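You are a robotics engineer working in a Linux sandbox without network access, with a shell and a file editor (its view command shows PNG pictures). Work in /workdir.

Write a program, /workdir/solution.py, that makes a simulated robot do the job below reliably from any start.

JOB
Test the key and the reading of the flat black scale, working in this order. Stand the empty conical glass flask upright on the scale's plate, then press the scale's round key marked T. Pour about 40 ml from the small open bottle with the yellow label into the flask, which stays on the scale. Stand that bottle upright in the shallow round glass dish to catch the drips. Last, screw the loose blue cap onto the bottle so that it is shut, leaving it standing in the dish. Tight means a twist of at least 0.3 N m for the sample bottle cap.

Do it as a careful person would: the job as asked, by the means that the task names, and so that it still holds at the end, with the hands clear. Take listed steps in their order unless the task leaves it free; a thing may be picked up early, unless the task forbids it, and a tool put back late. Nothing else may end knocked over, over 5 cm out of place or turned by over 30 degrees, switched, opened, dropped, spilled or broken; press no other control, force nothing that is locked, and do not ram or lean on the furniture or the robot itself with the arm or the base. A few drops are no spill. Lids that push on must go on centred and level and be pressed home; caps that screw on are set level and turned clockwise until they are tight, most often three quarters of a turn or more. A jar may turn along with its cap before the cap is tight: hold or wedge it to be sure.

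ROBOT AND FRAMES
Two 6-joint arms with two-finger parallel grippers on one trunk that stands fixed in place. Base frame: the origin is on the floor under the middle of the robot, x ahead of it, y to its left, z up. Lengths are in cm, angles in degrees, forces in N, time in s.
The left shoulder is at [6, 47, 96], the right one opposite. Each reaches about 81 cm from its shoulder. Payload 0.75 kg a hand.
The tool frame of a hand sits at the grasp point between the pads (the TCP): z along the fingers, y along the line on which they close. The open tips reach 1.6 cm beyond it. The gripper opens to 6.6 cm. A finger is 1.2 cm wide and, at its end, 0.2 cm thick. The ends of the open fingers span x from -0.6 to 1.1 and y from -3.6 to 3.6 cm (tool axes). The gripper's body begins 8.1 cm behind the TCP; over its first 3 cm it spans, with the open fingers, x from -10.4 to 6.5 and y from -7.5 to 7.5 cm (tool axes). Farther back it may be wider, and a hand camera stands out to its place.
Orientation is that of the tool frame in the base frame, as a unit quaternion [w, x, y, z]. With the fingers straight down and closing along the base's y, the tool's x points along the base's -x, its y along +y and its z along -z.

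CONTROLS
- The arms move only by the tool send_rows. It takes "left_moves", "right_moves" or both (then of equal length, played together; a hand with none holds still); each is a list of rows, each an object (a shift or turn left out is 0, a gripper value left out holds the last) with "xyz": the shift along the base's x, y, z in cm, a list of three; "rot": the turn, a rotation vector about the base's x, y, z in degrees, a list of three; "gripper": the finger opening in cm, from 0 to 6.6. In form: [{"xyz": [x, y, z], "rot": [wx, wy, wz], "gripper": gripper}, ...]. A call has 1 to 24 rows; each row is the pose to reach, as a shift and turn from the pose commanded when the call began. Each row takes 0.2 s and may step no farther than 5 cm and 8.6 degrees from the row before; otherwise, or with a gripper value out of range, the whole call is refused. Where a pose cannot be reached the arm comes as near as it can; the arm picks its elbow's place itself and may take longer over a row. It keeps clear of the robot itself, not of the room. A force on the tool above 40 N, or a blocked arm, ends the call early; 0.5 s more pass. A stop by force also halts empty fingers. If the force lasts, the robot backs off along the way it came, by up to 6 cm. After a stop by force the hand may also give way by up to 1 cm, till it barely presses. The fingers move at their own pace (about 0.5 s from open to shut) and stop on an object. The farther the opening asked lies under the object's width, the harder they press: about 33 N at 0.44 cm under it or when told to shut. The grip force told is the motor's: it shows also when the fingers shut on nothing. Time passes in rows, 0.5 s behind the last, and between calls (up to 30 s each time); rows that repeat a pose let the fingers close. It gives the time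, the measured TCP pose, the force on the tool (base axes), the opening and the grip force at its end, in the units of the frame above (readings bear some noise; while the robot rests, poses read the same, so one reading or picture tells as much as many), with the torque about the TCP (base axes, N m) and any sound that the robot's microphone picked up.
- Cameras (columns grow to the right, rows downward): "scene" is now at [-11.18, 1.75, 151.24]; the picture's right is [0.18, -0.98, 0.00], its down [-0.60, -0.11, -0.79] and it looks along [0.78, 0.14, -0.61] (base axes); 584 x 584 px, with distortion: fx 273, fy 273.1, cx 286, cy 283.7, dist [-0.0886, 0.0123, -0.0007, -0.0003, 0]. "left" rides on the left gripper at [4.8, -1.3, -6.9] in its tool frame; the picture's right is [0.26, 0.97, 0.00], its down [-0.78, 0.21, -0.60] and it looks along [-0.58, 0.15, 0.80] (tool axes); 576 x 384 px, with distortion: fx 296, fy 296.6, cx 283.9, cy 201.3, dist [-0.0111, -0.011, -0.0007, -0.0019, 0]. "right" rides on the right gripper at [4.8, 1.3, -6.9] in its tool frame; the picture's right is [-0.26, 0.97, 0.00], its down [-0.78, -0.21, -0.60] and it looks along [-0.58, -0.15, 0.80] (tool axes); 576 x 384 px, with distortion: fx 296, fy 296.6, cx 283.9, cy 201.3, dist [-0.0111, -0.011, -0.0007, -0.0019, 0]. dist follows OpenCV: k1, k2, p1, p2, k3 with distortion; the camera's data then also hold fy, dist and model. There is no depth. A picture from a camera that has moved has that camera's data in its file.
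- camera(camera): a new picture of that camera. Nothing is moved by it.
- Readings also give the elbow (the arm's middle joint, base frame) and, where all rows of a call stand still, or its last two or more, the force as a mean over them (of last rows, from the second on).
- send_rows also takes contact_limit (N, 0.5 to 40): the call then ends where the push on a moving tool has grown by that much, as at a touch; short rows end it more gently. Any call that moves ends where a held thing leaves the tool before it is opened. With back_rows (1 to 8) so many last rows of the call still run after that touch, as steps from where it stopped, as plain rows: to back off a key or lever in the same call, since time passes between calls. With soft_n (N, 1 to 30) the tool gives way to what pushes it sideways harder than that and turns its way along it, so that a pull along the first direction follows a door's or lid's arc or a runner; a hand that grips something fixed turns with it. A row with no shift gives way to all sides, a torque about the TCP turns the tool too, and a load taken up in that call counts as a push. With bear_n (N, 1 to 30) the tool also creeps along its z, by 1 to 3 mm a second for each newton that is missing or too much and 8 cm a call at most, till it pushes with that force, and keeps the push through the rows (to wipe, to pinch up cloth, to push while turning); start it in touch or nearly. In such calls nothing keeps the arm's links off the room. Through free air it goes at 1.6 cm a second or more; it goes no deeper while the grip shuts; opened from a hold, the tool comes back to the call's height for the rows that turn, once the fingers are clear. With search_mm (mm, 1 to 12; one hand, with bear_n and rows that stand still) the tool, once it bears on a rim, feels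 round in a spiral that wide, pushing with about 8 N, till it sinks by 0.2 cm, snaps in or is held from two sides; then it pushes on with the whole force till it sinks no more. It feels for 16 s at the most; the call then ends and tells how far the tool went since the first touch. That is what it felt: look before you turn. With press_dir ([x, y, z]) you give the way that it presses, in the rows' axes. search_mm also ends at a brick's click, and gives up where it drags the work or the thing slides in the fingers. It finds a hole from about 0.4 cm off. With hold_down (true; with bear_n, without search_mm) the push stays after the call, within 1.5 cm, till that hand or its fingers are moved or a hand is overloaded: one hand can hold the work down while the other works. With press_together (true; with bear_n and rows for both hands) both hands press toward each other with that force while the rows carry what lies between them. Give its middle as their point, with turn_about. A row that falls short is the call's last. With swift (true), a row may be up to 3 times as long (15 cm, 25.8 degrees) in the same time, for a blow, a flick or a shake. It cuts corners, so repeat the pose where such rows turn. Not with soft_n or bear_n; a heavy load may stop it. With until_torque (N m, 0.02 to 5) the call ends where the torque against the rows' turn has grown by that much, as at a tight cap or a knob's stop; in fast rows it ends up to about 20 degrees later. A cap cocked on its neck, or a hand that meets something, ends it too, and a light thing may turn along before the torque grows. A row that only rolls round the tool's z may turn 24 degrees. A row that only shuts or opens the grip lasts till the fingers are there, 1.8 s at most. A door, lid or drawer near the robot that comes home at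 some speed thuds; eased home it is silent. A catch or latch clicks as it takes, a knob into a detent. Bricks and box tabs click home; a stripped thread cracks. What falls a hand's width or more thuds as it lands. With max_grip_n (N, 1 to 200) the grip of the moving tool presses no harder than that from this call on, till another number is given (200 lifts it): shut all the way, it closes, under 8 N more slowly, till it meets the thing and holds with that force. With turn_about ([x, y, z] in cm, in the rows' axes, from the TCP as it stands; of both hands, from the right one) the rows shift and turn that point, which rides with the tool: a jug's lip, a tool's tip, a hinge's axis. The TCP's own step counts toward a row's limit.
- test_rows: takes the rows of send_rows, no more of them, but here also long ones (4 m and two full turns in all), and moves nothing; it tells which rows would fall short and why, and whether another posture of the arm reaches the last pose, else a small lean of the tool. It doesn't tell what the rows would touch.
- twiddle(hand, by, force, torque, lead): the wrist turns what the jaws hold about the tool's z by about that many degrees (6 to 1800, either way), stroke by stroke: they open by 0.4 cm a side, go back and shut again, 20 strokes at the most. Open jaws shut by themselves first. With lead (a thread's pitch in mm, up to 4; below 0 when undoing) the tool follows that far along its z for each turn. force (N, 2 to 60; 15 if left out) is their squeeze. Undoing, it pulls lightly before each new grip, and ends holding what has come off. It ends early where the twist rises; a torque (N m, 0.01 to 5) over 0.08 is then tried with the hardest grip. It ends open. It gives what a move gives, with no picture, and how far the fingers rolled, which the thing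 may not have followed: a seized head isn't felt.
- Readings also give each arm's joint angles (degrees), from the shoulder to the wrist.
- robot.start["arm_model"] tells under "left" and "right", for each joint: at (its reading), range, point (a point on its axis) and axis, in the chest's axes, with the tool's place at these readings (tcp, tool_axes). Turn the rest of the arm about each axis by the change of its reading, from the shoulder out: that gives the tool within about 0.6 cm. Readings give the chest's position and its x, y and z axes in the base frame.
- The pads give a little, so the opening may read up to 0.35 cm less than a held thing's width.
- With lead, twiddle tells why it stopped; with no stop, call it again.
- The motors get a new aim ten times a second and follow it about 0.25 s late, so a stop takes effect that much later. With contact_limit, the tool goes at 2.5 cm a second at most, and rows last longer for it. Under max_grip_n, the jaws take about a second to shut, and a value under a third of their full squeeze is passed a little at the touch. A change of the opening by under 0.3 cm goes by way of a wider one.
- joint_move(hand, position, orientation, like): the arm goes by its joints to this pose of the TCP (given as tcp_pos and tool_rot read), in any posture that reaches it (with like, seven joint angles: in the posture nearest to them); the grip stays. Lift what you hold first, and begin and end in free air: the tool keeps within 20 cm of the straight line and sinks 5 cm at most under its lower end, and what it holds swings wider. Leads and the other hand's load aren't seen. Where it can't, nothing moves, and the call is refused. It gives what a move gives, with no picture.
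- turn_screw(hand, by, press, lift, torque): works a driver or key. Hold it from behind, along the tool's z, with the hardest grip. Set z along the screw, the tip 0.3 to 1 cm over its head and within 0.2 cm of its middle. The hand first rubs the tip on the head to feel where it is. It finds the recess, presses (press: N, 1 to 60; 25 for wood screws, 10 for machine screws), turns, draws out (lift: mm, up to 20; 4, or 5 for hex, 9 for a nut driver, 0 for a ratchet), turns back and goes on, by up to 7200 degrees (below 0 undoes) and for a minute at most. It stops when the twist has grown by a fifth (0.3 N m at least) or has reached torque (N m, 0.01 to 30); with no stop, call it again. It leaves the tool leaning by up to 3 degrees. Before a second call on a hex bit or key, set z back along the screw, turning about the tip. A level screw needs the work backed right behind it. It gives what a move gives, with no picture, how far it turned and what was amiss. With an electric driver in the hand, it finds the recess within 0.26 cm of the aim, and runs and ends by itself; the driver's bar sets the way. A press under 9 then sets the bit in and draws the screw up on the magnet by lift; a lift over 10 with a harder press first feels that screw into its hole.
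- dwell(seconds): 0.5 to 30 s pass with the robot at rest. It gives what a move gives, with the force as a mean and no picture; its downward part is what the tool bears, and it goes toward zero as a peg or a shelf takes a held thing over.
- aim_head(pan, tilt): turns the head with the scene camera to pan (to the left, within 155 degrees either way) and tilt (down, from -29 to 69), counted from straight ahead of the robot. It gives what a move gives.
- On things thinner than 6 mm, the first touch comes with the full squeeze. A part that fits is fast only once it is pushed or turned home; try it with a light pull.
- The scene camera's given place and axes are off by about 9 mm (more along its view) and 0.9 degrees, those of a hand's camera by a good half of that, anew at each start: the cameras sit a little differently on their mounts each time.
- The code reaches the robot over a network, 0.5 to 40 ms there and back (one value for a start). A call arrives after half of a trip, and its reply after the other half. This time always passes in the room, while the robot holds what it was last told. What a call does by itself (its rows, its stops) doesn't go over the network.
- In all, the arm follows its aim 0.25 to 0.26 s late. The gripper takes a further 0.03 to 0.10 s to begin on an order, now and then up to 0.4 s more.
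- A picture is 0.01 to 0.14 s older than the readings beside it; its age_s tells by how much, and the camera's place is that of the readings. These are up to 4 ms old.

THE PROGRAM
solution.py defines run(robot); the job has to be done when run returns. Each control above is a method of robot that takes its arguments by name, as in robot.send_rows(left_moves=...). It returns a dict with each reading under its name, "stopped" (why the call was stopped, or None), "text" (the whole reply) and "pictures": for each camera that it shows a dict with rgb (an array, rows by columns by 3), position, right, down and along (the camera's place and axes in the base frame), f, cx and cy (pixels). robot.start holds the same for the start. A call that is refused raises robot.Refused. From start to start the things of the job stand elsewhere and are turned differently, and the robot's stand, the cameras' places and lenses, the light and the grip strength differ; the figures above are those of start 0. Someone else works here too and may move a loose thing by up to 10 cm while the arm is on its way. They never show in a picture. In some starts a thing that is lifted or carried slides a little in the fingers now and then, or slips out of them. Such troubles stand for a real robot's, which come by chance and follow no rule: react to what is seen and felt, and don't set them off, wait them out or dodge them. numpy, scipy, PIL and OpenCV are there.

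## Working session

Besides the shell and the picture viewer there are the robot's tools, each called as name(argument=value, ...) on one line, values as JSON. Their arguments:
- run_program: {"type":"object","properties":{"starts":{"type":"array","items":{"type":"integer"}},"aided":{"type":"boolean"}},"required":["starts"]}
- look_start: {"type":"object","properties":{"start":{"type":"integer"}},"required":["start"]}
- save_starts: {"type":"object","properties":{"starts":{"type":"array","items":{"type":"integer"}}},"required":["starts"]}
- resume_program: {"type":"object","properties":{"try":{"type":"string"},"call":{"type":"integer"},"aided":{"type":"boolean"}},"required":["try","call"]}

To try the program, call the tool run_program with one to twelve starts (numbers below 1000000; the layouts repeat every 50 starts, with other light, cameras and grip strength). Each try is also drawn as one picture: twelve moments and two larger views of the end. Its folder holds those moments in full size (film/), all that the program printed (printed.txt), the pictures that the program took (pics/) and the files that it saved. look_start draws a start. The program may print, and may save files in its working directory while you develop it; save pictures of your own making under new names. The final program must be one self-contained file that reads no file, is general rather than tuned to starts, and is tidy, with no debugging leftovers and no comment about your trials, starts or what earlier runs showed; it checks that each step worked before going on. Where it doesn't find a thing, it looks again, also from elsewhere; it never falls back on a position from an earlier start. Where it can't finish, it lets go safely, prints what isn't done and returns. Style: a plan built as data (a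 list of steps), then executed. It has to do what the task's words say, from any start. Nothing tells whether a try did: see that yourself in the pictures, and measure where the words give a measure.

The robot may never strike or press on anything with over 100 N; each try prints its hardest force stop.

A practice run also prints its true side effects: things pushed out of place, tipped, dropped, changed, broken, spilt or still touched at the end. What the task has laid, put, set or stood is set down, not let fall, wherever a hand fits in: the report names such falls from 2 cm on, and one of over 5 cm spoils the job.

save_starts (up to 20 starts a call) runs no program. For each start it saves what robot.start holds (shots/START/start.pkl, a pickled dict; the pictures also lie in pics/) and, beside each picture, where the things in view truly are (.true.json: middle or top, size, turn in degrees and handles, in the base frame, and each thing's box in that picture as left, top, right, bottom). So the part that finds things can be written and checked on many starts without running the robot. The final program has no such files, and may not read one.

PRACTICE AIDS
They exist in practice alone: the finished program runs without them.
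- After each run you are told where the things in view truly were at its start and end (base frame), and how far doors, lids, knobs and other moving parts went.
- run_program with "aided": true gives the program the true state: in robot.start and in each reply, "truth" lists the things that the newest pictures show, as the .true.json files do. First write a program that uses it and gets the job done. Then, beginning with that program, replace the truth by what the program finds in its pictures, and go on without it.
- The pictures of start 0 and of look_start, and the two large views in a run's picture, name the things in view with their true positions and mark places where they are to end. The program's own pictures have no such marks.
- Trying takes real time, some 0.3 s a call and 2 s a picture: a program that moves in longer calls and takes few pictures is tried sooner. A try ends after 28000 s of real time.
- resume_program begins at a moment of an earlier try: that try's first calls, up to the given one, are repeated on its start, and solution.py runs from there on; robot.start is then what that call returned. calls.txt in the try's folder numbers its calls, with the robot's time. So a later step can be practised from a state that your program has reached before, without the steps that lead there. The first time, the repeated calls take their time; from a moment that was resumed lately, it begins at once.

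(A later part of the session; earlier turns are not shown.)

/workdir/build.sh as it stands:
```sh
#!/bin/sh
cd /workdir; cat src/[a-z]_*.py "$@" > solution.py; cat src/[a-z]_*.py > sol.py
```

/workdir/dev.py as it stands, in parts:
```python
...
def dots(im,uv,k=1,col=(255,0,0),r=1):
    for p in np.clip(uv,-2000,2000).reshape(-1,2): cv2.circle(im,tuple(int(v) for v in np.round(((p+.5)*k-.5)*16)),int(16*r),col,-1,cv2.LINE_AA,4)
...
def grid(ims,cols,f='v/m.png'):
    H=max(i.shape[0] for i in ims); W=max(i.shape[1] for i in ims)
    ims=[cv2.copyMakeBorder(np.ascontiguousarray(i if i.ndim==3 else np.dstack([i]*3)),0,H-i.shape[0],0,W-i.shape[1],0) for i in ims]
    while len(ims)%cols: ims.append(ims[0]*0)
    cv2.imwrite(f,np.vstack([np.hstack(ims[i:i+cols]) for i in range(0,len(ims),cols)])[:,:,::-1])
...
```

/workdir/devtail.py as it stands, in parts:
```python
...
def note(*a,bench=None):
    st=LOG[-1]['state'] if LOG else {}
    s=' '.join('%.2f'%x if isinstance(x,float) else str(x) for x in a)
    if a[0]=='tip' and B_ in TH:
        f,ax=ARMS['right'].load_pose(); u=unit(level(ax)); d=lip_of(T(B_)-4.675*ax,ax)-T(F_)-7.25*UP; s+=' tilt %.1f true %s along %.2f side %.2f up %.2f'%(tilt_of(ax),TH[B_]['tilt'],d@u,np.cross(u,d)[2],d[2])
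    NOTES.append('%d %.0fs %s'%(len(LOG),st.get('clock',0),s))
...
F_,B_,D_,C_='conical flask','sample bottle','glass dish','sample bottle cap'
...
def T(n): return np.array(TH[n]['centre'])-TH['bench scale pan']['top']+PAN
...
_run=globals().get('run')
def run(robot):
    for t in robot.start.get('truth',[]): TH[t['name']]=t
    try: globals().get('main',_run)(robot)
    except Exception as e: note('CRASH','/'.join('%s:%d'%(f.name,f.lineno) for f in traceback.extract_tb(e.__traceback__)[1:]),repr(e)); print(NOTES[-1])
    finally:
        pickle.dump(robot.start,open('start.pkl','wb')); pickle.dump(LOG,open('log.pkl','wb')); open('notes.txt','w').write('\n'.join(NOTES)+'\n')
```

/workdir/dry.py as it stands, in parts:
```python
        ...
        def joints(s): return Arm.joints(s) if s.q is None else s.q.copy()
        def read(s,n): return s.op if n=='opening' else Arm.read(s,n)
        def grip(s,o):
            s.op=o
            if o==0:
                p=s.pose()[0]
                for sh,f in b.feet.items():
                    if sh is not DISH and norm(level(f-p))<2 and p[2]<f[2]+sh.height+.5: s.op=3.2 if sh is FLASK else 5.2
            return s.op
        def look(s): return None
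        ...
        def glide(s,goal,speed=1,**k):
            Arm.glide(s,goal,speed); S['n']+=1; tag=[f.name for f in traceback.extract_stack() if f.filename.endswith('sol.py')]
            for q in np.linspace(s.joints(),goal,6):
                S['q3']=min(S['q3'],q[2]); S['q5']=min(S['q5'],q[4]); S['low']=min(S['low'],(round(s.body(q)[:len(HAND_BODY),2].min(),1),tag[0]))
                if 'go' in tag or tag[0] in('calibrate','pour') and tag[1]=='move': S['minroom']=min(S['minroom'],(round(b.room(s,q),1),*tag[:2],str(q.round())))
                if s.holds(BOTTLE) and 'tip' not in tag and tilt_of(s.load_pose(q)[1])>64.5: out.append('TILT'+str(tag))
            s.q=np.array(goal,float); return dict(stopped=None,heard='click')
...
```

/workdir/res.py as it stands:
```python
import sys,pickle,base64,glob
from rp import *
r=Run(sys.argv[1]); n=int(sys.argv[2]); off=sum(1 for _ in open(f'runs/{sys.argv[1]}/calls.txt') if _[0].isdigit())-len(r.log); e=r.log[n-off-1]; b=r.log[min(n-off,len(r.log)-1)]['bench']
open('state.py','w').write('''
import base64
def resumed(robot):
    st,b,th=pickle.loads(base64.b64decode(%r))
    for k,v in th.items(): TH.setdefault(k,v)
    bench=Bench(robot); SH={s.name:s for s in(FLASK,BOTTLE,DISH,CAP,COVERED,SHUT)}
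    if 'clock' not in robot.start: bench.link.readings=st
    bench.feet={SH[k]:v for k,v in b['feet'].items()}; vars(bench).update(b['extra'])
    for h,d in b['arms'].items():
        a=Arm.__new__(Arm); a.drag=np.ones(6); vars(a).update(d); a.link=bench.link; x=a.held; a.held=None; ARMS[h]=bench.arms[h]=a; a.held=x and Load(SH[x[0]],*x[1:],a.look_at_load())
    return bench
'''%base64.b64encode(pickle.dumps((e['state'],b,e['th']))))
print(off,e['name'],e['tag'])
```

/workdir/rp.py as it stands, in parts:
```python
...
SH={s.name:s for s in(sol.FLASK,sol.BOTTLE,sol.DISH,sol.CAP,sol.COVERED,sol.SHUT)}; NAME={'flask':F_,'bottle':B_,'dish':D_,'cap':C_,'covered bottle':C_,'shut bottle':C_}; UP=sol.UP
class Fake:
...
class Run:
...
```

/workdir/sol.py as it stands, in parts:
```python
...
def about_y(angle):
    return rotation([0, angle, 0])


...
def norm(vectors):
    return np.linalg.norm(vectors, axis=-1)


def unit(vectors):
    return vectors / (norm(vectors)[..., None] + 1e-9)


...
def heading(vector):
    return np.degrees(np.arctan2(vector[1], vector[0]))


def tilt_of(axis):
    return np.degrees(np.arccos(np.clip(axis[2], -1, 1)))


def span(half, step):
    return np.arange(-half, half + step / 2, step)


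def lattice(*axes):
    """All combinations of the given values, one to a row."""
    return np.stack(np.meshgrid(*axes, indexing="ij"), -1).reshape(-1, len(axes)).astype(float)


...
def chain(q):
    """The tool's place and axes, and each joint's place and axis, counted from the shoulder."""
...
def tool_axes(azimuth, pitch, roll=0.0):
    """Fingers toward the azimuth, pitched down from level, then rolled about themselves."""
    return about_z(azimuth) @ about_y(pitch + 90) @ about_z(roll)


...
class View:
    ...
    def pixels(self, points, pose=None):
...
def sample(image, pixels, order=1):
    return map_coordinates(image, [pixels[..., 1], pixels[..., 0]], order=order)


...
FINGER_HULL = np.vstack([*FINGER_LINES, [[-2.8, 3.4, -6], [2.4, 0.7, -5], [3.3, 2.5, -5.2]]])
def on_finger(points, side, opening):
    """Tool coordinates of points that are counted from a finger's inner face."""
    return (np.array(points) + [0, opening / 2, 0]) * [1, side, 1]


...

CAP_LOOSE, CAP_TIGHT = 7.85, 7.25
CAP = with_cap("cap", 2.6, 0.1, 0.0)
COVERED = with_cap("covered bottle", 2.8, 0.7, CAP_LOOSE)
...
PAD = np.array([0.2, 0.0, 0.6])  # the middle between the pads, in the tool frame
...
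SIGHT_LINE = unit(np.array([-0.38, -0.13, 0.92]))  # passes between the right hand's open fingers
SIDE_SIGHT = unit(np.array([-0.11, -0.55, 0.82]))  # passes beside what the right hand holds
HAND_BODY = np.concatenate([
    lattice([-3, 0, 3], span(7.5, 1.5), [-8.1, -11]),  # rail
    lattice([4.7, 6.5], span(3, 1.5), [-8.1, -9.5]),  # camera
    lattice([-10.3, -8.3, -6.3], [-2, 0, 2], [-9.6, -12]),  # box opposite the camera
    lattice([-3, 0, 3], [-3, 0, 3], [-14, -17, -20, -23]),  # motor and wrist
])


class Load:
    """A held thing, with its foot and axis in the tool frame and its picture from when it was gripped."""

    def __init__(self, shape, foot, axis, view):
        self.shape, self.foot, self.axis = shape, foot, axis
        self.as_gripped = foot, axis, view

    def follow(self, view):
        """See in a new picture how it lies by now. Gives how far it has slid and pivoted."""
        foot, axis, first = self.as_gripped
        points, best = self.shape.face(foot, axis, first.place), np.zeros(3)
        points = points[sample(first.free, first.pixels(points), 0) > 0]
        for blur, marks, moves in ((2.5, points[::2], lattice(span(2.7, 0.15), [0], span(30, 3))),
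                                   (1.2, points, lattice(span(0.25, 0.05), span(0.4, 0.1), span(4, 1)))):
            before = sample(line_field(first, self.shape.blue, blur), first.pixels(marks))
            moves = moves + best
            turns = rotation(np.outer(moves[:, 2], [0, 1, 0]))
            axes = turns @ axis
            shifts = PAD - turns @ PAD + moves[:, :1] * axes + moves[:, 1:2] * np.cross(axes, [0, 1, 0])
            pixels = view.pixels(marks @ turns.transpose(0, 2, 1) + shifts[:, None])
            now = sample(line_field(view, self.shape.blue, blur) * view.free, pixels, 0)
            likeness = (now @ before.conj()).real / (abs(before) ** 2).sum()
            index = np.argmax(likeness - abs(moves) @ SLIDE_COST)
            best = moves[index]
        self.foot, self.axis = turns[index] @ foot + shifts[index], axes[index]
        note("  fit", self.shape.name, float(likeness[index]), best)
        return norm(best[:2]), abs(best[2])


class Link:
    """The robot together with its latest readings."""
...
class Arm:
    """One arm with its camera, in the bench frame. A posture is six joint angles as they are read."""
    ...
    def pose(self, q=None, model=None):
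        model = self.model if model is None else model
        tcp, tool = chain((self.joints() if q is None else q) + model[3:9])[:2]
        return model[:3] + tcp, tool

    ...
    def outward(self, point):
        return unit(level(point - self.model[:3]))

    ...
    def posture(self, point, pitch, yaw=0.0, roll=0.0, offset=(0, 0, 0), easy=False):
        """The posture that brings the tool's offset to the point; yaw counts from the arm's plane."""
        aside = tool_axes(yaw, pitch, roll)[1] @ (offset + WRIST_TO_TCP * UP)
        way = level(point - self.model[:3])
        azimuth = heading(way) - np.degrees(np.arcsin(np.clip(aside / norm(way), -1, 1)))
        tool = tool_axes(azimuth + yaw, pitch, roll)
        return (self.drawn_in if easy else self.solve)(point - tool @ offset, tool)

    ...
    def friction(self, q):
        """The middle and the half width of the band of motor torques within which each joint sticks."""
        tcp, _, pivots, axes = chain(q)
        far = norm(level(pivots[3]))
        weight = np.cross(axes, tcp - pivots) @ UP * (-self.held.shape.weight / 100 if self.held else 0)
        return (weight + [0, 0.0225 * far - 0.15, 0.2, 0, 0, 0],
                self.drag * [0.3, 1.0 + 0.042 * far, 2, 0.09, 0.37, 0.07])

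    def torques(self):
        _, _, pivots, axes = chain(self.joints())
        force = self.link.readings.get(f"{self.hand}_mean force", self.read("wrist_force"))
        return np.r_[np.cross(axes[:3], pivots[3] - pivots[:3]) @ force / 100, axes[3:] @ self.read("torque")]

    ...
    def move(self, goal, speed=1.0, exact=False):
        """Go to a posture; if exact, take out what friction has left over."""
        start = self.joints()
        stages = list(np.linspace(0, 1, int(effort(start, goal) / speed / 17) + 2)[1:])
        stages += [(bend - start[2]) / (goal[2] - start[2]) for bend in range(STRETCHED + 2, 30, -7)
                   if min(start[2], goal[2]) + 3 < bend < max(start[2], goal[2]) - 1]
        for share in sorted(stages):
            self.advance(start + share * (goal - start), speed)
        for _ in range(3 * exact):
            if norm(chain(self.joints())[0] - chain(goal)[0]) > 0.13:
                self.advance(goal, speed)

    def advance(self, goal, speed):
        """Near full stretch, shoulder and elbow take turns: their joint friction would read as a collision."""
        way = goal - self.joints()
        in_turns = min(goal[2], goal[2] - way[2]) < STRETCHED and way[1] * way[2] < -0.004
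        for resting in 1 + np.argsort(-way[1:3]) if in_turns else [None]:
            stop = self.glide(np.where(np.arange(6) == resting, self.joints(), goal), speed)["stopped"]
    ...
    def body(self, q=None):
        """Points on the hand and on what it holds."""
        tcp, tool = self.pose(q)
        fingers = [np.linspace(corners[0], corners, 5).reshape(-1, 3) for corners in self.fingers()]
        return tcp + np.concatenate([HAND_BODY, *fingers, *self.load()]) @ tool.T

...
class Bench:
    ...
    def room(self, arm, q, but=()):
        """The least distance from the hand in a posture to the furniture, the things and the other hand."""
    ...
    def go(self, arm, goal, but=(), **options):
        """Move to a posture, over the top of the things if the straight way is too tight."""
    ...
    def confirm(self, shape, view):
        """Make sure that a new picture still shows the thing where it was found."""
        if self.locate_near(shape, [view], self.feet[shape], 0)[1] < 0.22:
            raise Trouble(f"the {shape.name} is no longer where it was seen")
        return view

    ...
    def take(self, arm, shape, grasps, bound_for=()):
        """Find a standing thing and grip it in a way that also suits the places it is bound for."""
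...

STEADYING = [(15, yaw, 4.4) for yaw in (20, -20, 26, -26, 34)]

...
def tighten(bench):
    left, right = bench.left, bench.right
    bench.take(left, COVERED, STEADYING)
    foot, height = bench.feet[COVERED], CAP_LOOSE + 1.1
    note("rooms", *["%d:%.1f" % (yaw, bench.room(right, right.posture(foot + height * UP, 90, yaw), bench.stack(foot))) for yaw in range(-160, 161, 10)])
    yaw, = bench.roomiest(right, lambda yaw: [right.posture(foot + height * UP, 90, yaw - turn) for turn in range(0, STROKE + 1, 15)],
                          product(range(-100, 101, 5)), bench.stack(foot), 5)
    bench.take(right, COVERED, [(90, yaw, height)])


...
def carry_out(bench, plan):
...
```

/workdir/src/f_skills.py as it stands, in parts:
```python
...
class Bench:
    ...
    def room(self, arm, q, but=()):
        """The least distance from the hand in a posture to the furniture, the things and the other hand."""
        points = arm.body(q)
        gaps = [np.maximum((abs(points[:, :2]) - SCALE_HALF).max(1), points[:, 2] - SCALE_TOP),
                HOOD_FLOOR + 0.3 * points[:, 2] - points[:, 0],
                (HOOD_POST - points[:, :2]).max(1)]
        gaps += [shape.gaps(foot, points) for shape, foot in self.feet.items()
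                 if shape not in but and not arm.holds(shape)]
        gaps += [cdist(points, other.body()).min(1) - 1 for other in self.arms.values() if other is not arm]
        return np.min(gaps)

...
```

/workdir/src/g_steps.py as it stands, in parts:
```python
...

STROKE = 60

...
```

View /workdir/v/m.png

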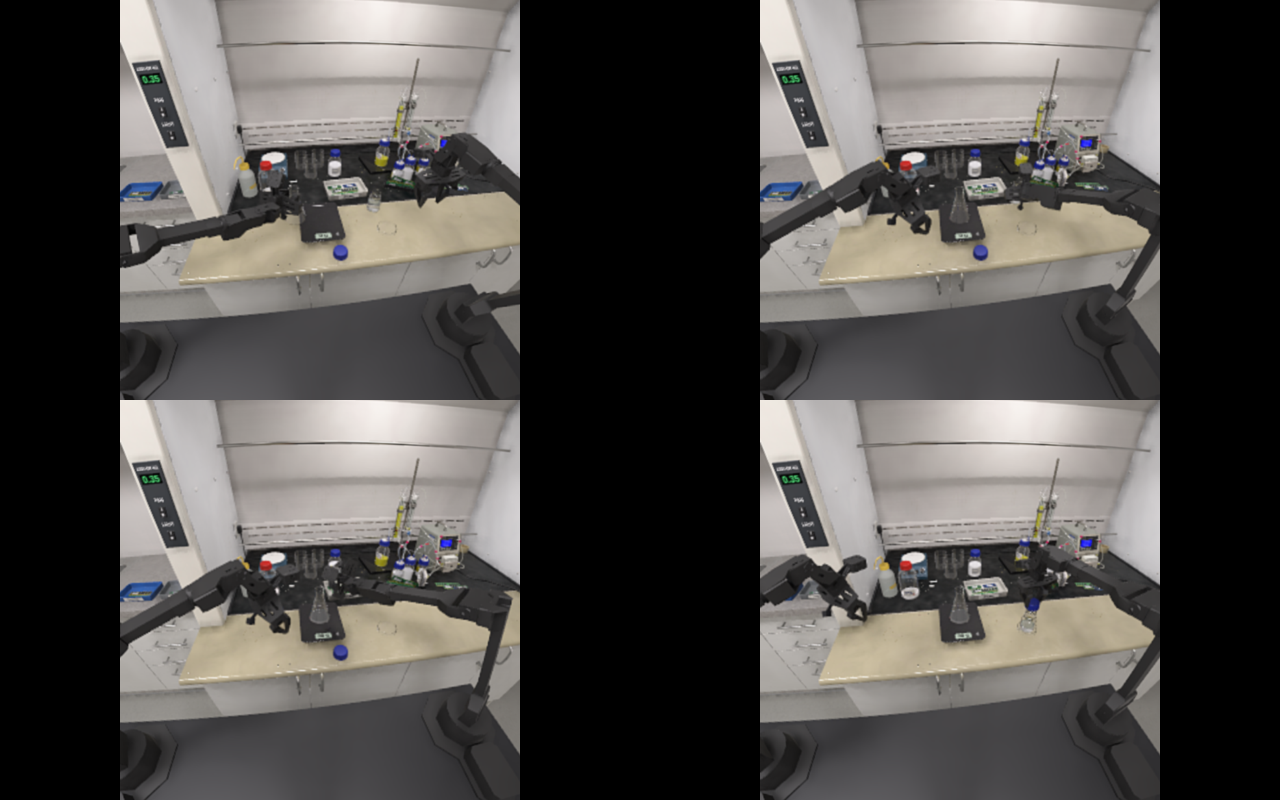

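```bash
cd /workdir && cat > e16.py <<'E'
def show(b):
    left,right=b.left,b.right
    b.take(left,COVERED,STEADYING)
    tcp,tool=left.pose(); box=tcp+tool@[-7,0,-9]
    for o in[(26,80,0,0),(22,45,0,0),(17,20,-24,0),(17,20,24,0),(24,60,-40,0),(24,60,40,0)]:
        try:
            sight=SIGHT_LINE; q=right.posture(box,o[1],o[2],0,right.mount[0]+22*sight,easy=True)
            note('room',b.room(right,q))
            if b.room(right,q)>2: b.go(right,q); right.look()
        except Trouble as e: note(e)
def main(robot):
    b=resumed(robot)
    carry_out(b,[(lay_cap,),(bring_near,),(show,)])
E
python3 res.py 027_start35 179 && ./build.sh devtail.py state.py e16.py
```

```text
0 camera lay_cap/set_down/lower
```

resume_program(try="027_start35", call=179, aided=true)

```text
start 35: the program ran to its end; ended at 420 s after 89 calls; force stops 0; side effects: bar dish was pushed out of place; sample bottle is still touched; picture: runs/030_start35/film.png
truly, at the start (base frame, cm): conical flask middle [42.4, 9.6, 97.2], turned 36.0 degrees; bench scale pan top [50.8, -10.0, 91.8], turned -90.0 degrees; bench scale tare button middle [40.4, -15.5, 91.9], slid to -0.0 (shut 0.0, open 0.2); sample bottle middle [55.0, -34.6, 94.7], turned 61.0 degrees; glass dish middle [41.9, -35.9, 90.7], turned -95.0 degrees; hood light switch middle [50.9, 35.0, 130.0], turned to 14.0 degrees (shut -14.0, open 14.0); fan switch middle [50.9, 35.0, 137.0], turned to 14.0 degrees (shut -14.0, open 14.0); sample bottle cap middle [32.5, -15.0, 91.2], turned -90.0 degrees
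truly, at the end (base frame, cm): conical flask middle [50.8, -10.0, 99.0], turned 32.0 degrees; bench scale pan top [50.8, -10.0, 91.8], turned -90.0 degrees; bench scale tare button middle [40.4, -15.5, 91.9], slid to -0.0 (shut 0.0, open 0.2); sample bottle middle [34.7, -21.6, 95.1], turned 82.0 degrees; glass dish middle [34.5, -21.7, 90.7], turned -72.0 degrees; sample bottle cap middle [34.7, -21.6, 99.3], turned -91.0 degrees; bench scale middle [49.0, -10.0, 90.9], turned -90.0 degrees; memory module middle [66.2, -24.5, 90.5], turned -85.0 degrees; intake tray middle [69.5, -25.0, 91.6], turned -86.0 degrees; memory module middle [69.6, -25.2, 90.5], turned -87.0 degrees; laptop memory module middle [72.8, -20.5, 90.5], turned -86.0 degrees; laptop memory module middle [73.3, -28.5, 90.5], turned -84.0 degrees; right waste cupboard door middle [34.7, -24.9, 50.9], turned to 0.0 degrees (shut 0.0, open 108.0)
truly, parts that move: bench scale tare button slides from 0 (shut) to 2 (open) mm: -0 at the start, -0 to -0 on the way, -0 at the end; hood light switch turns from -14 (shut) to 14 (open) degrees: 14 at the start, 14 to 14 on the way, 14 at the end; fan switch turns from -14 (shut) to 14 (open) degrees: 14 at the start, 14 to 14 on the way, 14 at the end; right waste cupboard door turns from 0 (shut) to 108 (open) degrees: 0 at the start, 0 to 0 on the way, 0 at the end
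```

```bash
cd /workdir && cat runs/030_start35/notes.txt | cut -c1-190
```

```text
1 291s STEP lay_cap
3 292s   held cap err [-0.18 -0.03 -0.12] tilt 0.19 0 op 4.99 rel [0.2 0.  6.4]
3 292s   fit cap 1.02 [-0.05 -0.    0.  ]
5 295s   held cap err [-0.14 -0.08 -0.06] tilt 15.49 16 op 4.99 rel [-8.2  9.2 13.2]
5 295s   loc lay_cap/find/locate_near bottle [ -6.64 -25.92   0.4 ] 0.60 err [ 0.06  0.08 -0.02]
7 298s   held cap err [-0.18  0.01 -0.12] tilt 0.30 0 op 4.99 rel [0.1 0.2 8. ]
7 298s   fit cap 1.02 [-0.05 -0.    0.  ]
10 306s   exact lay_cap 3 [-0.04 -0.01  0.09]
11 306s   held cap err [-0.13 -0.03 -0.16] tilt 18.01 18 op 4.99 rel [-0.8 -0.2  7.7]
14 310s   exact lay_cap 3 [0.07 0.02 0.04]
15 310s   held cap err [-0.12 -0.   -0.12] tilt 18.20 18 op 4.99 rel [-0.7 -0.2  6. ]
17 312s   held cap err [-0.22 -0.01 -0.14] tilt 14.35 15 op 4.99 rel [0.  0.1 5.9]
19 316s   held cap err [-0.16  0.   -0.15] tilt 0.32 0 op 4.99 rel [0.2 0.  5.1]
23 321s down [ 0.06 -0.26 -0.26 -0.26] [-0.09 -0.01  0.39  0.79] [-0.2  -4.29 -0.23 -0.28 -0.25 -0.04]
24 321s   held cap err [-0.13 -0.01 -0.16] tilt 1.68 2 op 4.99 rel [0.1 0.  4.3]
29 327s   loc lay_cap/find/locate_near covered bottle [ -6.76 -25.96   0.4 ] 0.52 err [-0.36 -0.06  0.2 ]
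29 327s STEP bring_near
30 329s room left [15.  26.   4.4] 1.86
30 329s spot [-8. 14.  0.]
33 332s   loc bring_near/slide/take/find/locate_near covered bottle [ -6.72 -25.96   0.4 ] 0.52 err [-0.32 -0.06  0.2 ]
33 332s room right [ 40.  -24.    3.6] 1.66
35 335s   loc bring_near/slide/take/confirm/locate_near covered bottle [ -6.88 -25.84   0.4 ] 0.43 err [-0.48  0.06  0.2 ]
35 335s   loc bring_near/slide/take/locate_near covered bottle [ -6.76 -25.92   0.4 ] 0.51 err [-0.36 -0.02  0.2 ]
38 342s   exact bring_near/slide/take 1 [ 0.06 -0.01  0.01]
40 343s   moved sample bottle [-1.6  2.6  0. ] 1
40 343s   moved glass dish [-0.9  1.8  0. ] 0
42 345s   held covered bottle err [-0.44  0.13  0.13] tilt 0.39 1 op 5.46 rel [-0.1  0.7  8.7]
42 345s   moved sample bottle [-1.8  3.4  0. ] 0
42 345s   moved glass dish [-1.7  3.5  0. ] 0
44 347s   held covered bottle err [-0.45  0.06  0.17] tilt 0.52 0 op 5.46 rel [-0.2  0.6  8.7]
44 347s   moved sample bottle [-1.7  2.9  0. ] 0
44 347s   moved glass dish [-1.7  2.9  0. ] 0
46 349s   held covered bottle err [-0.43  0.03  0.16] tilt 0.32 0 op 5.46 rel [-0.2  0.6  8.7]
46 349s   moved sample bottle [-1.6  2.9  0. ] 1
46 349s   moved glass dish [-1.4  2.9  0. ] 0
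48 351s   held covered bottle err [-0.38  0.    0.2 ] tilt 0.37 0 op 5.46 rel [-0.4  0.6  8.7]
48 351s   moved sample bottle [-1.8  3.1  0. ] 1
48 351s   moved glass dish [-1.9  3.   0. ] 0
50 353s   held covered bottle err [-0.46 -0.03  0.28] tilt 0.48 1 op 5.46 rel [-0.3  0.7  8.7]
52 354s   held covered bottle err [-0.38 -0.01  0.28] tilt 0.34 0 op 5.46 rel [0.1 0.  8.6]
56 360s detour 1.34
60 368s   loc bring_near/slide/find/locate_near covered bottle [-14.51 -11.7    0.4 ] 0.55 err [-0.21  0.    0.2 ]
60 368s   loc bring_near/slide/locate_near dish [-14.63 -11.74   0.  ] 0.48 err [-0.13 -0.04  0.05]
61 371s STEP show
64 375s   loc show/take/find/locate_near covered bottle [-14.63 -11.04   0.4 ] 0.56 err [-0.33  0.66  0.2 ]
64 375s room left [15.  20.   4.4] 1.88
66 378s   loc show/take/confirm/locate_near covered bottle [-14.31 -11.44   0.4 ] 0.22 err [-0.01  0.26  0.2 ]
66 378s   loc show/take/locate_near covered bottle [-14.55 -11.08   0.4 ] 0.42 err [-0.25  0.62  0.2 ]
73 393s   exact show/take 4 [-0.06  0.14 -0.79]
75 394s room 7.34
77 398s room 6.19
79 402s room 2.16
79 402s detour 1.78
83 409s room 1.96
83 409s room 7.52
83 409s detour 0.82
87 416s room 8.06
```

```bash
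cd /workdir && python3 - <<'E'
from dev import *
L=pickle.load(open('runs/030_start35/log.pkl','rb'))
for e in L[66:75]:
    s=e['state']; print(e['name'],s['left_tcp_pos'],s['left_joint angles'],s.get('left_mean force'),s['left_torque'],[k for k in e['r'] if k not in s and k not in('text','truth','pictures')], np.round(e['args'].get('left_moves',[{}])[-1].get('xyz',0),2))
print(L[71]['r']['text'][:300])
E
cat > t25.py <<'E'
from rp import *
from sol import *
def load(name):
    L=pickle.load(open(f'runs/{name}/log.pkl','rb')); return L
def arms(e):
    rb=Fake(); rb.start=e['state']; rb.cur=e['r']; link=Link(rb); A={}
    for h,d in e['bench']['arms'].items():
        a=A[h]=Arm.__new__(Arm); vars(a).update(d); a.link=link; a.held=a.held and Load(SH[a.held[0]],*a.held[1:],None)
    return A
if __name__=='__main__':
    ims=[]
    for e in load('030_start35'):
        if e['name']=='camera' and e['tag']=='show':
            A=arms(e); P=A['left'].body(); v=A['right'].look(); im=np.ascontiguousarray((255*(v.rgb/255)**.5).astype(np.uint8)); dots(im,v.pixels(P)); ims.append(im)
    grid(ims,3)
E
python3 t25.py
```

```text
send_rows [34.05, -10.6, 98.71] [74.6, 33.3, 0.0, 75.7, -68.7, 39.2, 76.8] [0.86, -3.79, 5.1] [0.16, 0.03, 0.39] [] [ 6.24 -0.72  1.79]
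send_rows [28.53, -15.31, 97.23] [76.6, 34.8, 0.0, 85.3, -122.1, 26.2, 128.5] [0.55, -1.82, 4.65] [-0.2, -0.13, 0.36] [] [-5.53 -4.64 -1.58]
send_rows [30.75, -18.33, 96.11] [74.9, 42.1, 0.0, 74.1, -117.1, 22.9, 122.2] [-6.52, 17.28, 3.44] [-0.12, -0.26, 0.26] [] [ 2.65 -3.13 -0.58]
send_rows [33.21, -21.35, 95.26] [73.3, 50.3, 0.0, 59.8, -103.2, 19.3, 106.3] [-7.08, 17.73, 5.43] [-0.03, -0.19, 0.32] [] [ 2.45 -3.08 -0.74]
send_rows [33.52, -21.43, 95.81] [73.3, 50.5, 0.0, 58.7, -102.0, 20.0, 105.1] [-5.48, 17.76, 5.84] [0.06, 0.09, -0.44] [] [ 0.18 -0.06  0.66]
send_rows [33.25, -21.57, 95.65] [73.3, 50.5, 0.0, 59.3, -105.9, 19.4, 109.0] [0.88, -3.3, 3.03] [-0.04, 0.02, 0.24] [] [-0.38  0.05 -0.59]
send_rows [33.31, -21.2, 94.12] [73.3, 51.0, 0.0, 59.8, -101.8, 19.5, 105.4] [-0.59, 4.38, 4.21] [0.05, 0.23, -0.4] [] [ 0.2   0.32 -1.5 ]
send_rows [33.32, -21.19, 94.12] [73.3, 51.1, 0.0, 59.9, -101.9, 19.5, 105.4] [-0.04, -0.39, 4.02] [-0.11, 0.11, 0.01] [] 0
camera [33.32, -21.19, 94.12] [73.3, 51.1, 0.0, 59.9, -101.9, 19.5, 105.4] [-0.04, -0.39, 4.02] [-0.11, 0.11, 0.01] ['taken'] 0
clock: 391.4
left_tcp_pos: [33.25, -21.57, 95.65]
left_tool_rot: [0.557, 0.372, 0.692, -0.27]
left_wrist_force: [0.6, -3.8, 3.5]
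left_mean force: [0.88, -3.3, 3.03]
left_torque: [-0.04, 0.02, 0.24]
left_opening: 6.57
left_gripper_force: 0.1
left_joint angles: [73.3, 50.5, 0.0, 59.3, -105.9, 19.4, 10
```

View /workdir/v/m.png

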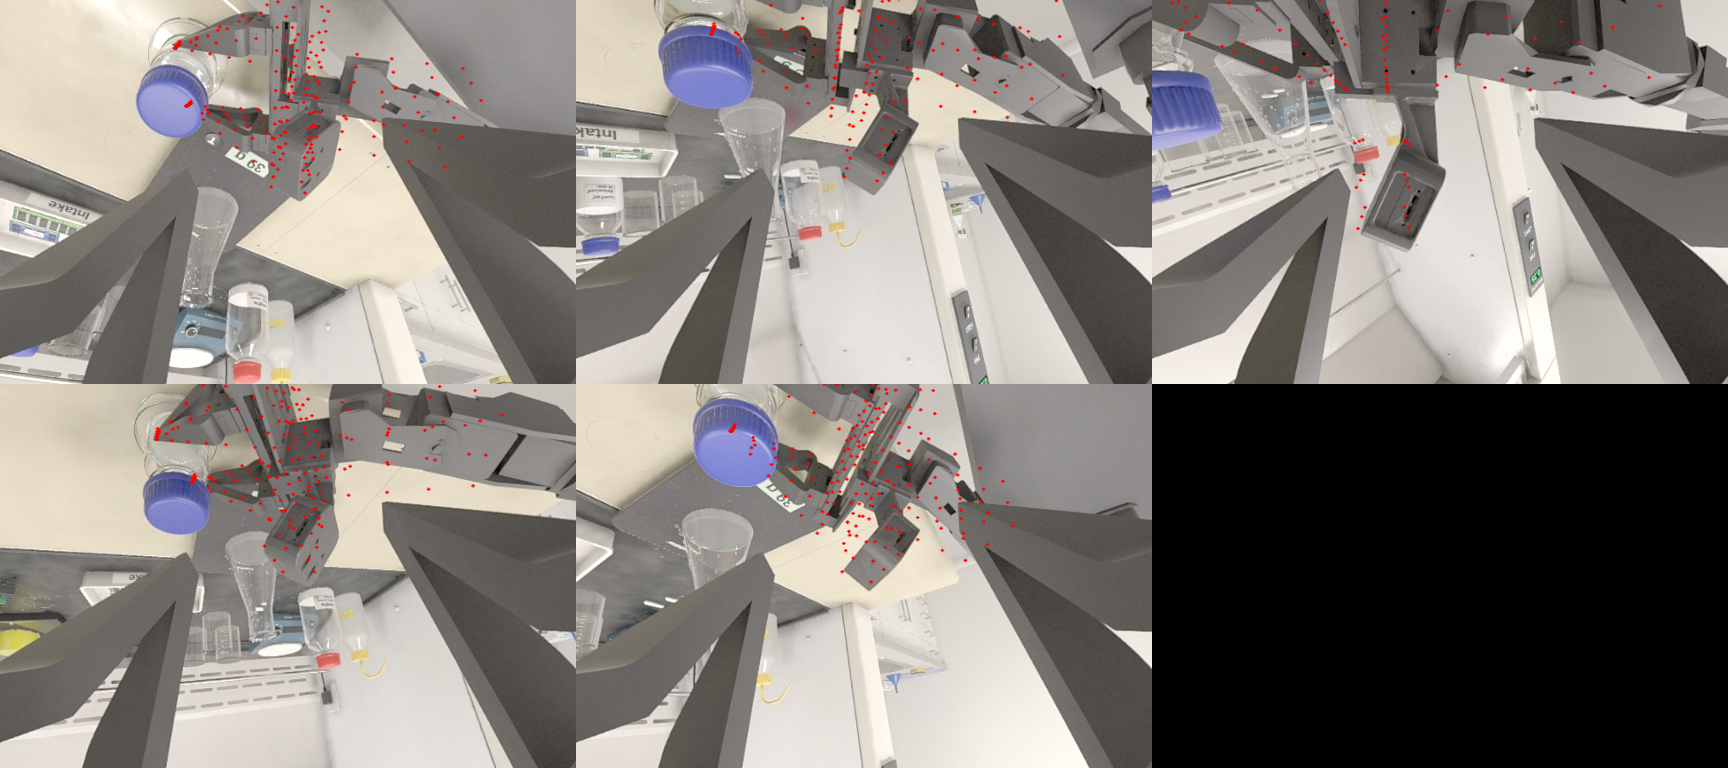

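```bash
cd /workdir && cat > t26.py <<'E'
from t25 import *
E=[e for e in load('030_start35') if e['name']=='camera' and e['tag']=='show']; ims=[]
for i,y in((2,-2.1),(1,-2.1),(2,0),(1,0)):
    A=arms(E[i]); tcp,tool=A['left'].pose(); v=A['right'].look(); print((v.place-tcp)@tool)
    xs,zs=np.arange(-14,6,.04),np.arange(-22,3,.04); P=lattice(xs,[y],zs)
    im=sample(v.grey,v.pixels(tcp+P@tool.T)).reshape(len(xs),-1); im=np.dstack([(255*(im/255)**.5).astype(np.uint8)]*3).copy()
    for x in range(-14,6,2):
        for z in range(-22,3,2): cv2.circle(im,(int((z+22)*25),int((x+14)*25)),2 if x%10 or z%10 else 4,(255,0,0),-1)
    ims.append(im)
grid(ims,2)
E
python3 t26.py
```

```text
[ -5.66 -15.81 -11.18]
[-16.2  -18.32  -8.44]
[ -5.66 -15.81 -11.18]
[-16.2  -18.32  -8.44]
```

View /workdir/v/m.png

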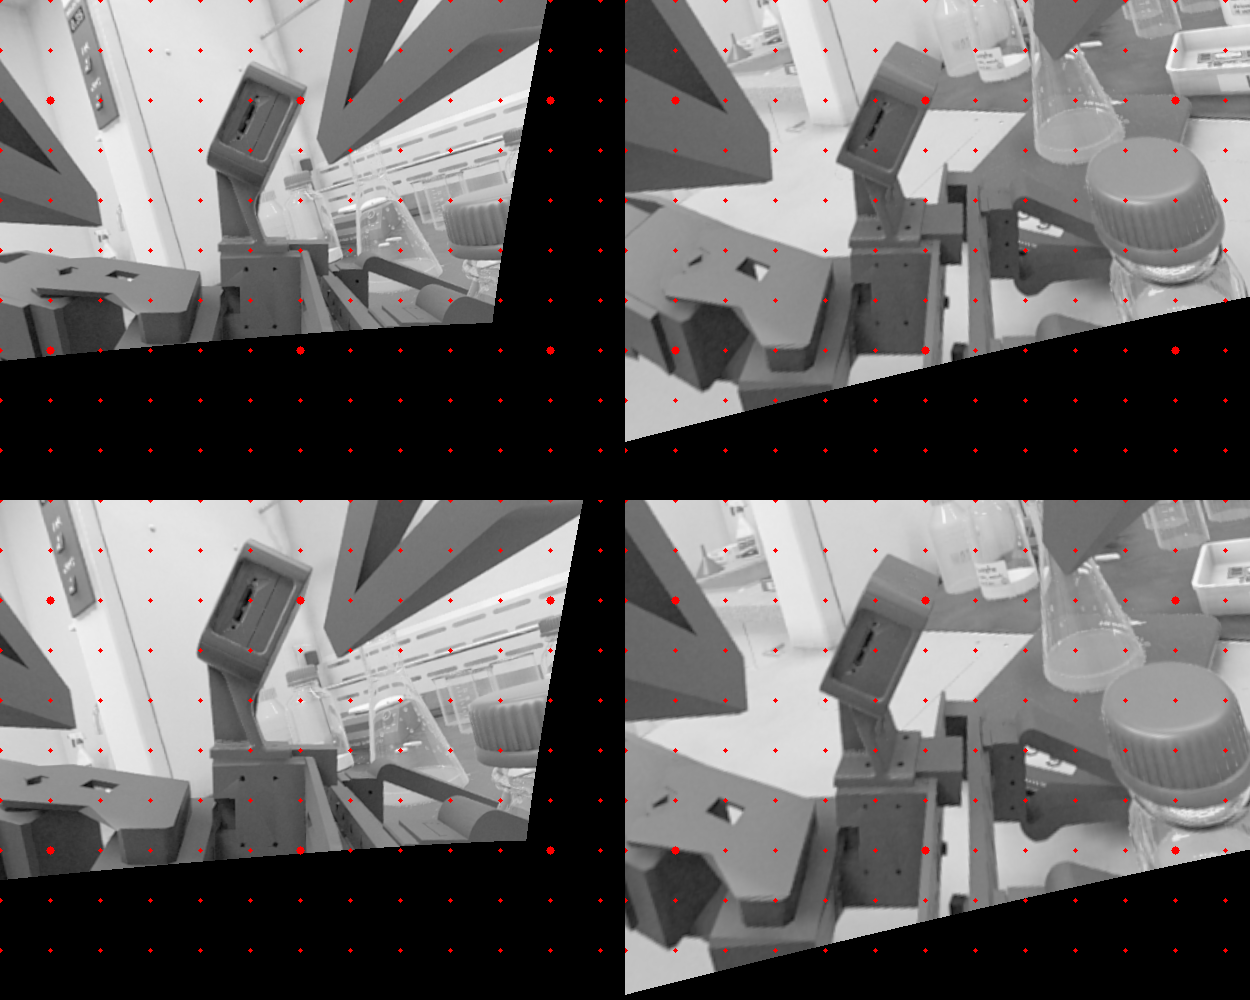

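```bash
cd /workdir && grep -h exact runs/027_*/notes.txt runs/030_*/notes.txt | awk '{$1="";$2="";$3="";print}' | tr -s ' ' | sort | paste - - | column -t -s$'\t' | cut -c1-140; cat > t27.py <<'E'
from t25 import *
L=load(sys.argv[1])
for e in L[int(sys.argv[2]):int(sys.argv[3])]:
    a=arms(e)[sys.argv[4]]; print(a.joints(),a.torques(),'band',*a.friction(a.joints()),a.drag[1:3])
E
python3 t27.py 030_start35 66 74 left
```

```text
[-74.59  33.28  75.66  68.71  39.19 -76.8 ] [-0.09 -2.07 -1.83 -0.11  0.41 -0.08] band [0.   0.97 0.2  0.   0.   0.  ] [0.33 2.7  1.64 0.09 0.35 0.06] [0.87 0.82]
[ -76.58   34.82   85.28  122.1    26.2  -128.5 ] [ 0.05 -2.11 -1.49 -0.11  0.42 -0.1 ] band [0.   0.93 0.2  0.   0.   0.  ] [0.35 2.9  1.46 0.08 0.32 0.06] [0.96 0.73]
[ -74.92   42.04   74.14  117.1    22.91 -122.2 ] [-0.93 -2.7   1.51  0.08  0.38  0.07] band [0.   1.01 0.2  0.   0.   0.  ] [0.33 3.05 1.64 0.09 0.35 0.05] [0.97 0.82]
[ -73.29   50.25   59.81  103.2    19.31 -106.3 ] [-0.93 -3.81  0.43  0.05  0.37  0.05] band [0.   1.09 0.2  0.   0.   0.  ] [0.35 3.33 1.82 0.1  0.38 0.06] [1.01 0.91]
[ -73.28   50.45   58.75  101.99   20.03 -105.1 ] [-0.08 -4.09  0.18  0.08 -0.45  0.07] band [0.   1.09 0.2  0.   0.   0.  ] [0.38 3.64 2.   0.09 0.35 0.05] [1.1 1. ]
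[ -73.27   50.49   59.31  105.9    19.41 -109.  ] [-0.06 -1.52 -1.2  -0.11  0.22 -0.09] band [0.   1.09 0.2  0.   0.   0.  ] [0.38 3.82 1.82 0.1  0.32 0.06] [1.15 0.91]
[ -73.27   50.99   59.88  101.79   19.53 -105.4 ] [ 0.38 -2.47 -0.71 -0.05 -0.46 -0.04] band [0.   1.09 0.2  0.   0.   0.  ] [0.38 3.96 2.   0.09 0.28 0.05] [1.2 1. ]
[ -73.26   50.98   59.92  101.9    19.54 -105.4 ] [-0.08 -2.2  -1.17 -0.13 -0.02 -0.15] band [0.   1.09 0.2  0.   0.   0.  ] [0.38 3.78 1.82 0.08 0.28 0.04] [1.14 0.91]bash: column: command not found
```

```bash
cd /workdir && python3 - <<'E'
p='src/e_arm.py'; s=open(p).read()
a=s.index('HAND_BODY = '); b=s.index('class Load')
s=s[:a]+'''HAND_BODY = np.concatenate([
    lattice([-2.7, 0, 2.7], span(7.5, 1.5), [-8.1, -10.5]),  # rail
    lattice([4.7, 6.5], span(3, 1.5), [-8.1, -9.5]),  # camera
    lattice(span(2.2, 2.2), span(2, 2), [-1.2, 1.2]) @ about_y(-25) + [-9, 0, -11.8],  # box opposite the camera
    lattice([-3.5, 0, 3.5], [-3, 0, 3], [-12, -15, -18, -21, -23]),  # motor and wrist
])


'''+s[b:]
s=s.replace('''        for _ in range(3 * exact):
            if norm(chain(self.joints())[0] - chain(goal)[0]) > 0.13:
                self.advance(goal, speed)
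''','''        for _ in range(3 * exact):
            q = self.joints()
            here, there = chain(q)[0], chain(goal)[0]
            q[:2] += heading(there) - heading(here), tilt_of(unit(there)) - tilt_of(unit(here))
            if abs(norm(there) - norm(here)) > 0.15:
                self.advance(goal, speed)
            elif norm(chain(q)[0] - here) > 0.12:
                self.advance(q, speed)
''')
open(p,'w').write(s)
p='src/d_things.py'; s=open(p).read()
s=s.replace("CAP_LOOSE, CAP_TIGHT = 7.85, 7.25","CAP_LOOSE, CAP_TIGHT = 7.7, 7.25")
open(p,'w').write(s)
p='src/f_skills.py'; s=open(p).read()
s=s.replace("self.feet[shape], 0)[1] < 0.22","self.feet[shape], 0.5)[1] < 0.25")
open(p,'w').write(s)
p='src/g_steps.py'; s=open(p).read()
s=s.replace("STEADYING = [(15, yaw, 4.4)","STEADYING = [(11, yaw, 5.0)").replace("CAP_LOOSE + 1.1","CAP_LOOSE + 1.45")
open(p,'w').write(s)
E
./build.sh devtail.py; python3 -c "
from sol import *
print(HAND_BODY[86:104].round(1)[[0,1,12,13]])"; N=spot,rooms python3 dry.py 35,4,37,19 | cut -c1-600
```

```text
[[-11.5  -2.  -12. ]
 [-10.5  -2.   -9.8]
 [ -7.5  -2.  -13.8]
 [ -6.5  -2.  -11.6]]
4 n 108 q3 59 q5 17 0.8 pour move [ 46.  26.  81. -89.  17.  25.] low 0.9 tighten | spot [0. 0. 0.] | rooms -160:-0.6 -150:-0.5 -140:-0.3 -130:-0.4 -120:-0.6 -110:-0.3 -100:0.2 -90:0.4 -80:0.1 -70:-0.5 -60:-0.5 -50:-0.4 -40:-0.2 -30:-0.1 -20:-0.6 -10:-0.4 0:-0.3 10:-0.0 20:-0.6 30:-0.5 40:-0.5 50:-0.4 60:-0.1 70:-0.2 80:-0.4 90:-0.5 100:-0.8 110:-0.6 120:-0.3 130:-0.4 140:-0.6 150:-0.3 160:-0.6 | FAIL tighten/roomiest the right hand has no room or no reach there
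35 n 122 q3 58 q5 17 0.1 pour move [  40.   16.   97. -108.   19.   45.] low 0.9 tighten | spot [-8. 14.  0.] | rooms -160:-0.2 -150:-0.5 -140:-0.3 -130:-0.5 -120:-0.6 -110:-0.1 -100:0.4 -90:0.4 -80:-0.1 -70:-0.6 -60:-0.5 -50:-0.3 -40:-0.5 -30:-0.2 -20:-0.2 -10:-0.5 0:-0.5 10:-0.3 20:-0.2 30:-0.6 40:-0.5 50:-0.3 60:-0.4 70:-0.3 80:-0.1 90:-0.0 100:-0.2 110:-0.3 120:-0.3 130:-0.5 140:-0.5 150:-0.2 160:-0.2 | FAIL tighten/roomiest the right hand has no room or no reach there
19 n 125 q3 52 q5 17 0.8 pour move [ 40.  26.  80. -88.  17.  24.] low 0.9 tighten | spot [-6. 15.  0.] | rooms -160:-0.6 -150:-0.0 -140:-0.2 -130:-0.3 -120:-0.5 -110:-0.5 -100:0.0 -90:0.4 -80:0.3 -70:-0.3 -60:-0.6 -50:-0.4 -40:-0.3 -30:-0.5 -20:-0.5 -10:-0.1 0:-0.3 10:-0.5 20:-0.6 30:-0.2 40:-0.6 50:-0.4 60:-0.3 70:-0.6 80:-0.7 90:-0.5 100:-0.3 110:-0.1 120:-0.1 130:-0.4 140:-0.5 150:-0.5 160:-0.5 | FAIL tighten/roomiest the right hand has no room or no reach there
37 n 142 q3 39 q5 9 -0.0 pour move [ 41.  54.  39. -87.  18.  26.] low 0.9 tighten | spot [-4.  4.  0.] | rooms -160:-0.4 -150:-0.6 -140:-0.1 -130:-0.2 -120:-0.4 -110:-0.5 -100:-0.5 -90:0.0 -80:0.4 -70:0.3 -60:-0.3 -50:-0.6 -40:-0.4 -30:-0.3 -20:-0.5 -10:-0.6 0:-0.0 10:-0.3 20:-0.4 30:-0.6 40:-0.3 50:-0.6 60:-0.4 70:-0.3 80:-0.6 90:-0.8 100:-0.5 110:-0.4 120:-0.2 130:-0.1 140:-0.4 150:-0.5 160:-0.5 | FAIL tighten/roomiest the right hand has no room or no reach there
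```

```bash
cd /workdir && cat > t28.py <<'E'
from sol import *
np.set_printoptions(precision=1,suppress=True,linewidth=220)
def body(op):
    f=[on_finger(FINGER_HULL,s,op) for s in(1,-1)]
    return np.concatenate([HAND_BODY,*[np.linspace(c[0],c,5).reshape(-1,3) for c in f]])
for p,h,hr in[(11,5,9.15),(11,5,9.8),(6,5.7,9.15)]:
    Lb=body(5.5); L=(Lb-PAD)@tool_axes(0,p).T+[0,0,h]; Rb=body(6.0); print(p,h,hr)
    for yaw in range(0,181,15):
        R=(Rb-PAD)@tool_axes(yaw,90).T+[0,0,hr]; d=cdist(L,R); i,j=np.unravel_index(d.argmin(),d.shape)
        print('  ',yaw,d.min().round(1),*((L[i],Rb[j]) if hr==9.15 and p==11 else ()),end='\n' if hr==9.15 and p==11 else '')
    print()
E
python3 t28.py
```

```text
11 5 9.15
   0 1.9 [-8.2  0.  17.5] [ 6.5  0.  -8.1]
   15 1.4 [-2.4  3.1  7.2] [0.8 3.2 1.6]
   30 1.2 [-2.4  3.1  7.2] [0.8 3.2 1.6]
   45 1.3 [-2.4  3.1  7.2] [0.1 3.  1.6]
   60 0.7 [-8.2  2.  17.5] [ 2.7  7.5 -8.1]
   75 0.7 [-8.2  0.  17.5] [ 2.7  7.5 -8.1]
   90 0.8 [-8.2  0.  17.5] [ 0.   7.5 -8.1]
   105 1.0 [-8.2  0.  17.5] [-2.7  7.5 -8.1]
   120 0.9 [-8.2 -2.  17.5] [-2.7  7.5 -8.1]
   135 1.2 [-2.4 -3.1  7.2] [0.8 3.2 1.6]
   150 1.4 [-2.4 -3.1  7.2] [-0.2  3.   1.6]
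   165 1.0 [-10.1   2.   18.9] [-10.5   0.   -9.8]
   180 0.9 [-10.1  -2.   18.9] [-10.5   2.   -9.8]

11 5 9.8
   0 2.1   15 1.8   30 1.7   45 1.9   60 1.2   75 1.2   90 1.2   105 1.3   120 1.3   135 1.8   150 1.9   165 1.5   180 1.4
6 5.7 9.15
   0 1.4   15 1.3   30 0.9   45 1.1   60 1.4   75 1.5   90 1.8   105 1.6   120 1.1   135 1.0   150 1.2   165 1.3   180 1.1
```

```bash
cd /workdir && sed -i 's/other.body()).min(1) - 1 for/other.body()).min(1) - 0.5 for/' src/f_skills.py && python3 - <<'E'
p='src/g_steps.py'; s=open(p).read()
a=s.index('STROKE = 60'); b=s.index('def run(robot)')
s=s[:a]+'''STROKE = 80


def tighten(bench):
    left, right = bench.left, bench.right
    bench.take(left, COVERED, STEADYING)
    facing = heading(left.pose()[1][:, 2]) - heading(right.outward(bench.feet[COVERED]))
    bench.take(right, COVERED, [(90, facing + STROKE / 2, CAP_TIGHT + 2.3)])


'''+s[b:]
s=s.replace("STEADYING = [(11, yaw, 5.0)","STEADYING = [(12, yaw, 4.8)")
open(p,'w').write(s)
E
cat > e17.py <<'E'
def main(robot):
    b=resumed(robot); a=b.right
    carry_out(b,[(tighten,)])
    def see(): b.left.look(); return 'cap %s bottle %s dish %s rel %s z %.1f tilt %s pos %s'%(TH[C_]['yaw'],TH[B_]['yaw'],TH[D_]['yaw'],(TH[B_]['yaw']-TH[C_]['yaw'])%360,T(C_)[2],TH[B_]['tilt'],T(B_))
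    note(see()); q0=a.joints()[5]; tot=0
    for k in range(9):
        out=[]; step=20 if tot<300 else 5
        for i in range(80//step):
            r=a.glide(a.joints()+[0,0,0,0,0,step],1 if step>5 else .3); tot+=step; out.append(a.torques()[5])
            if abs(out[-1])>.55: break
        note(tot,np.array(out),a.read('opening'),a.read('gripper_force'),see())
        if abs(out[-1])>.55: return
        a.glide(a.joints()); a.grip(6.2); q=a.joints(); q[5]=q0; a.move(q); a.grip(0)
E
./build.sh; N=spot,room python3 dry.py 35,4,37,19 | sed 's/|.*|/|/' | cut -c1-300; python3 res.py 030_start35 240 && ./build.sh devtail.py state.py e17.py; sed -n '238,243p' runs/030_start35/calls.txt | cut -c1-100
```

```text
4 n 114 q3 59 q5 17 0.8 pour move [ 46.  26.  81. -89.  17.  25.] low 0.8 tighten | room right [ 90.   -51.81   9.55] 0.7
19 n 131 q3 52 q5 17 0.8 pour move [ 40.  26.  80. -88.  17.  24.] low 0.8 tighten | room right [ 90.   -47.71   9.55] 0.9
35 n 128 q3 58 q5 17 0.1 pour move [  40.   16.   97. -108.   19.   45.] low 0.8 tighten | room right [ 90.   -55.22   9.55] 0.9
37 n 143 q3 39 q5 9 -0.0 pour move [ 41.  54.  39. -87.  18.  26.] low 0.8 tighten | FAIL tighten/take/roomiest the right hand has no room or no reach there
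238 367.5 s send_rows
239 367.5 s camera
240 370.6 s send_rows
241 371.7 s send_rows
242 375.0 s send_rows
243 375.0 s cameraTraceback (most recent call last):
  File "/workdir/res.py", line 3, in <module>
    r=Run(sys.argv[1]); n=int(sys.argv[2]); off=sum(1 for _ in open(f'runs/{sys.argv[1]}/calls.txt') if _[0].isdigit())-len(r.log); e=r.log[n-off-1]; b=r.log[min(n-off,len(r.log)-1)]['bench']
  File "/workdir/rp.py", line 13, in __init__
    s.bench=sol.find_bench(sol.View(s.rb.start['pictures']['scene'])) or (np.zeros(3),0)
                                    ~~~~~~~~~~~~~~~~~~~~~~^^^^^^^^^
KeyError: 'scene'
```

```bash
cd /workdir && python3 - <<'E'
p='res.py'; s=open(p).read()
s=s.replace("r=Run(sys.argv[1]);","""class r: log=pickle.load(open(f'runs/{sys.argv[1]}/log.pkl','rb'))
th={}
for e in r.log: th=dict(th); th.update({t['name']:t for t in e['r'].get('truth',[])}); e['th']=th
pass;""")
open(p,'w').write(s)
E
python3 res.py 030_start35 240 && ./build.sh devtail.py state.py e17.py
```

```text
179 send_rows bring_near/park/go
```

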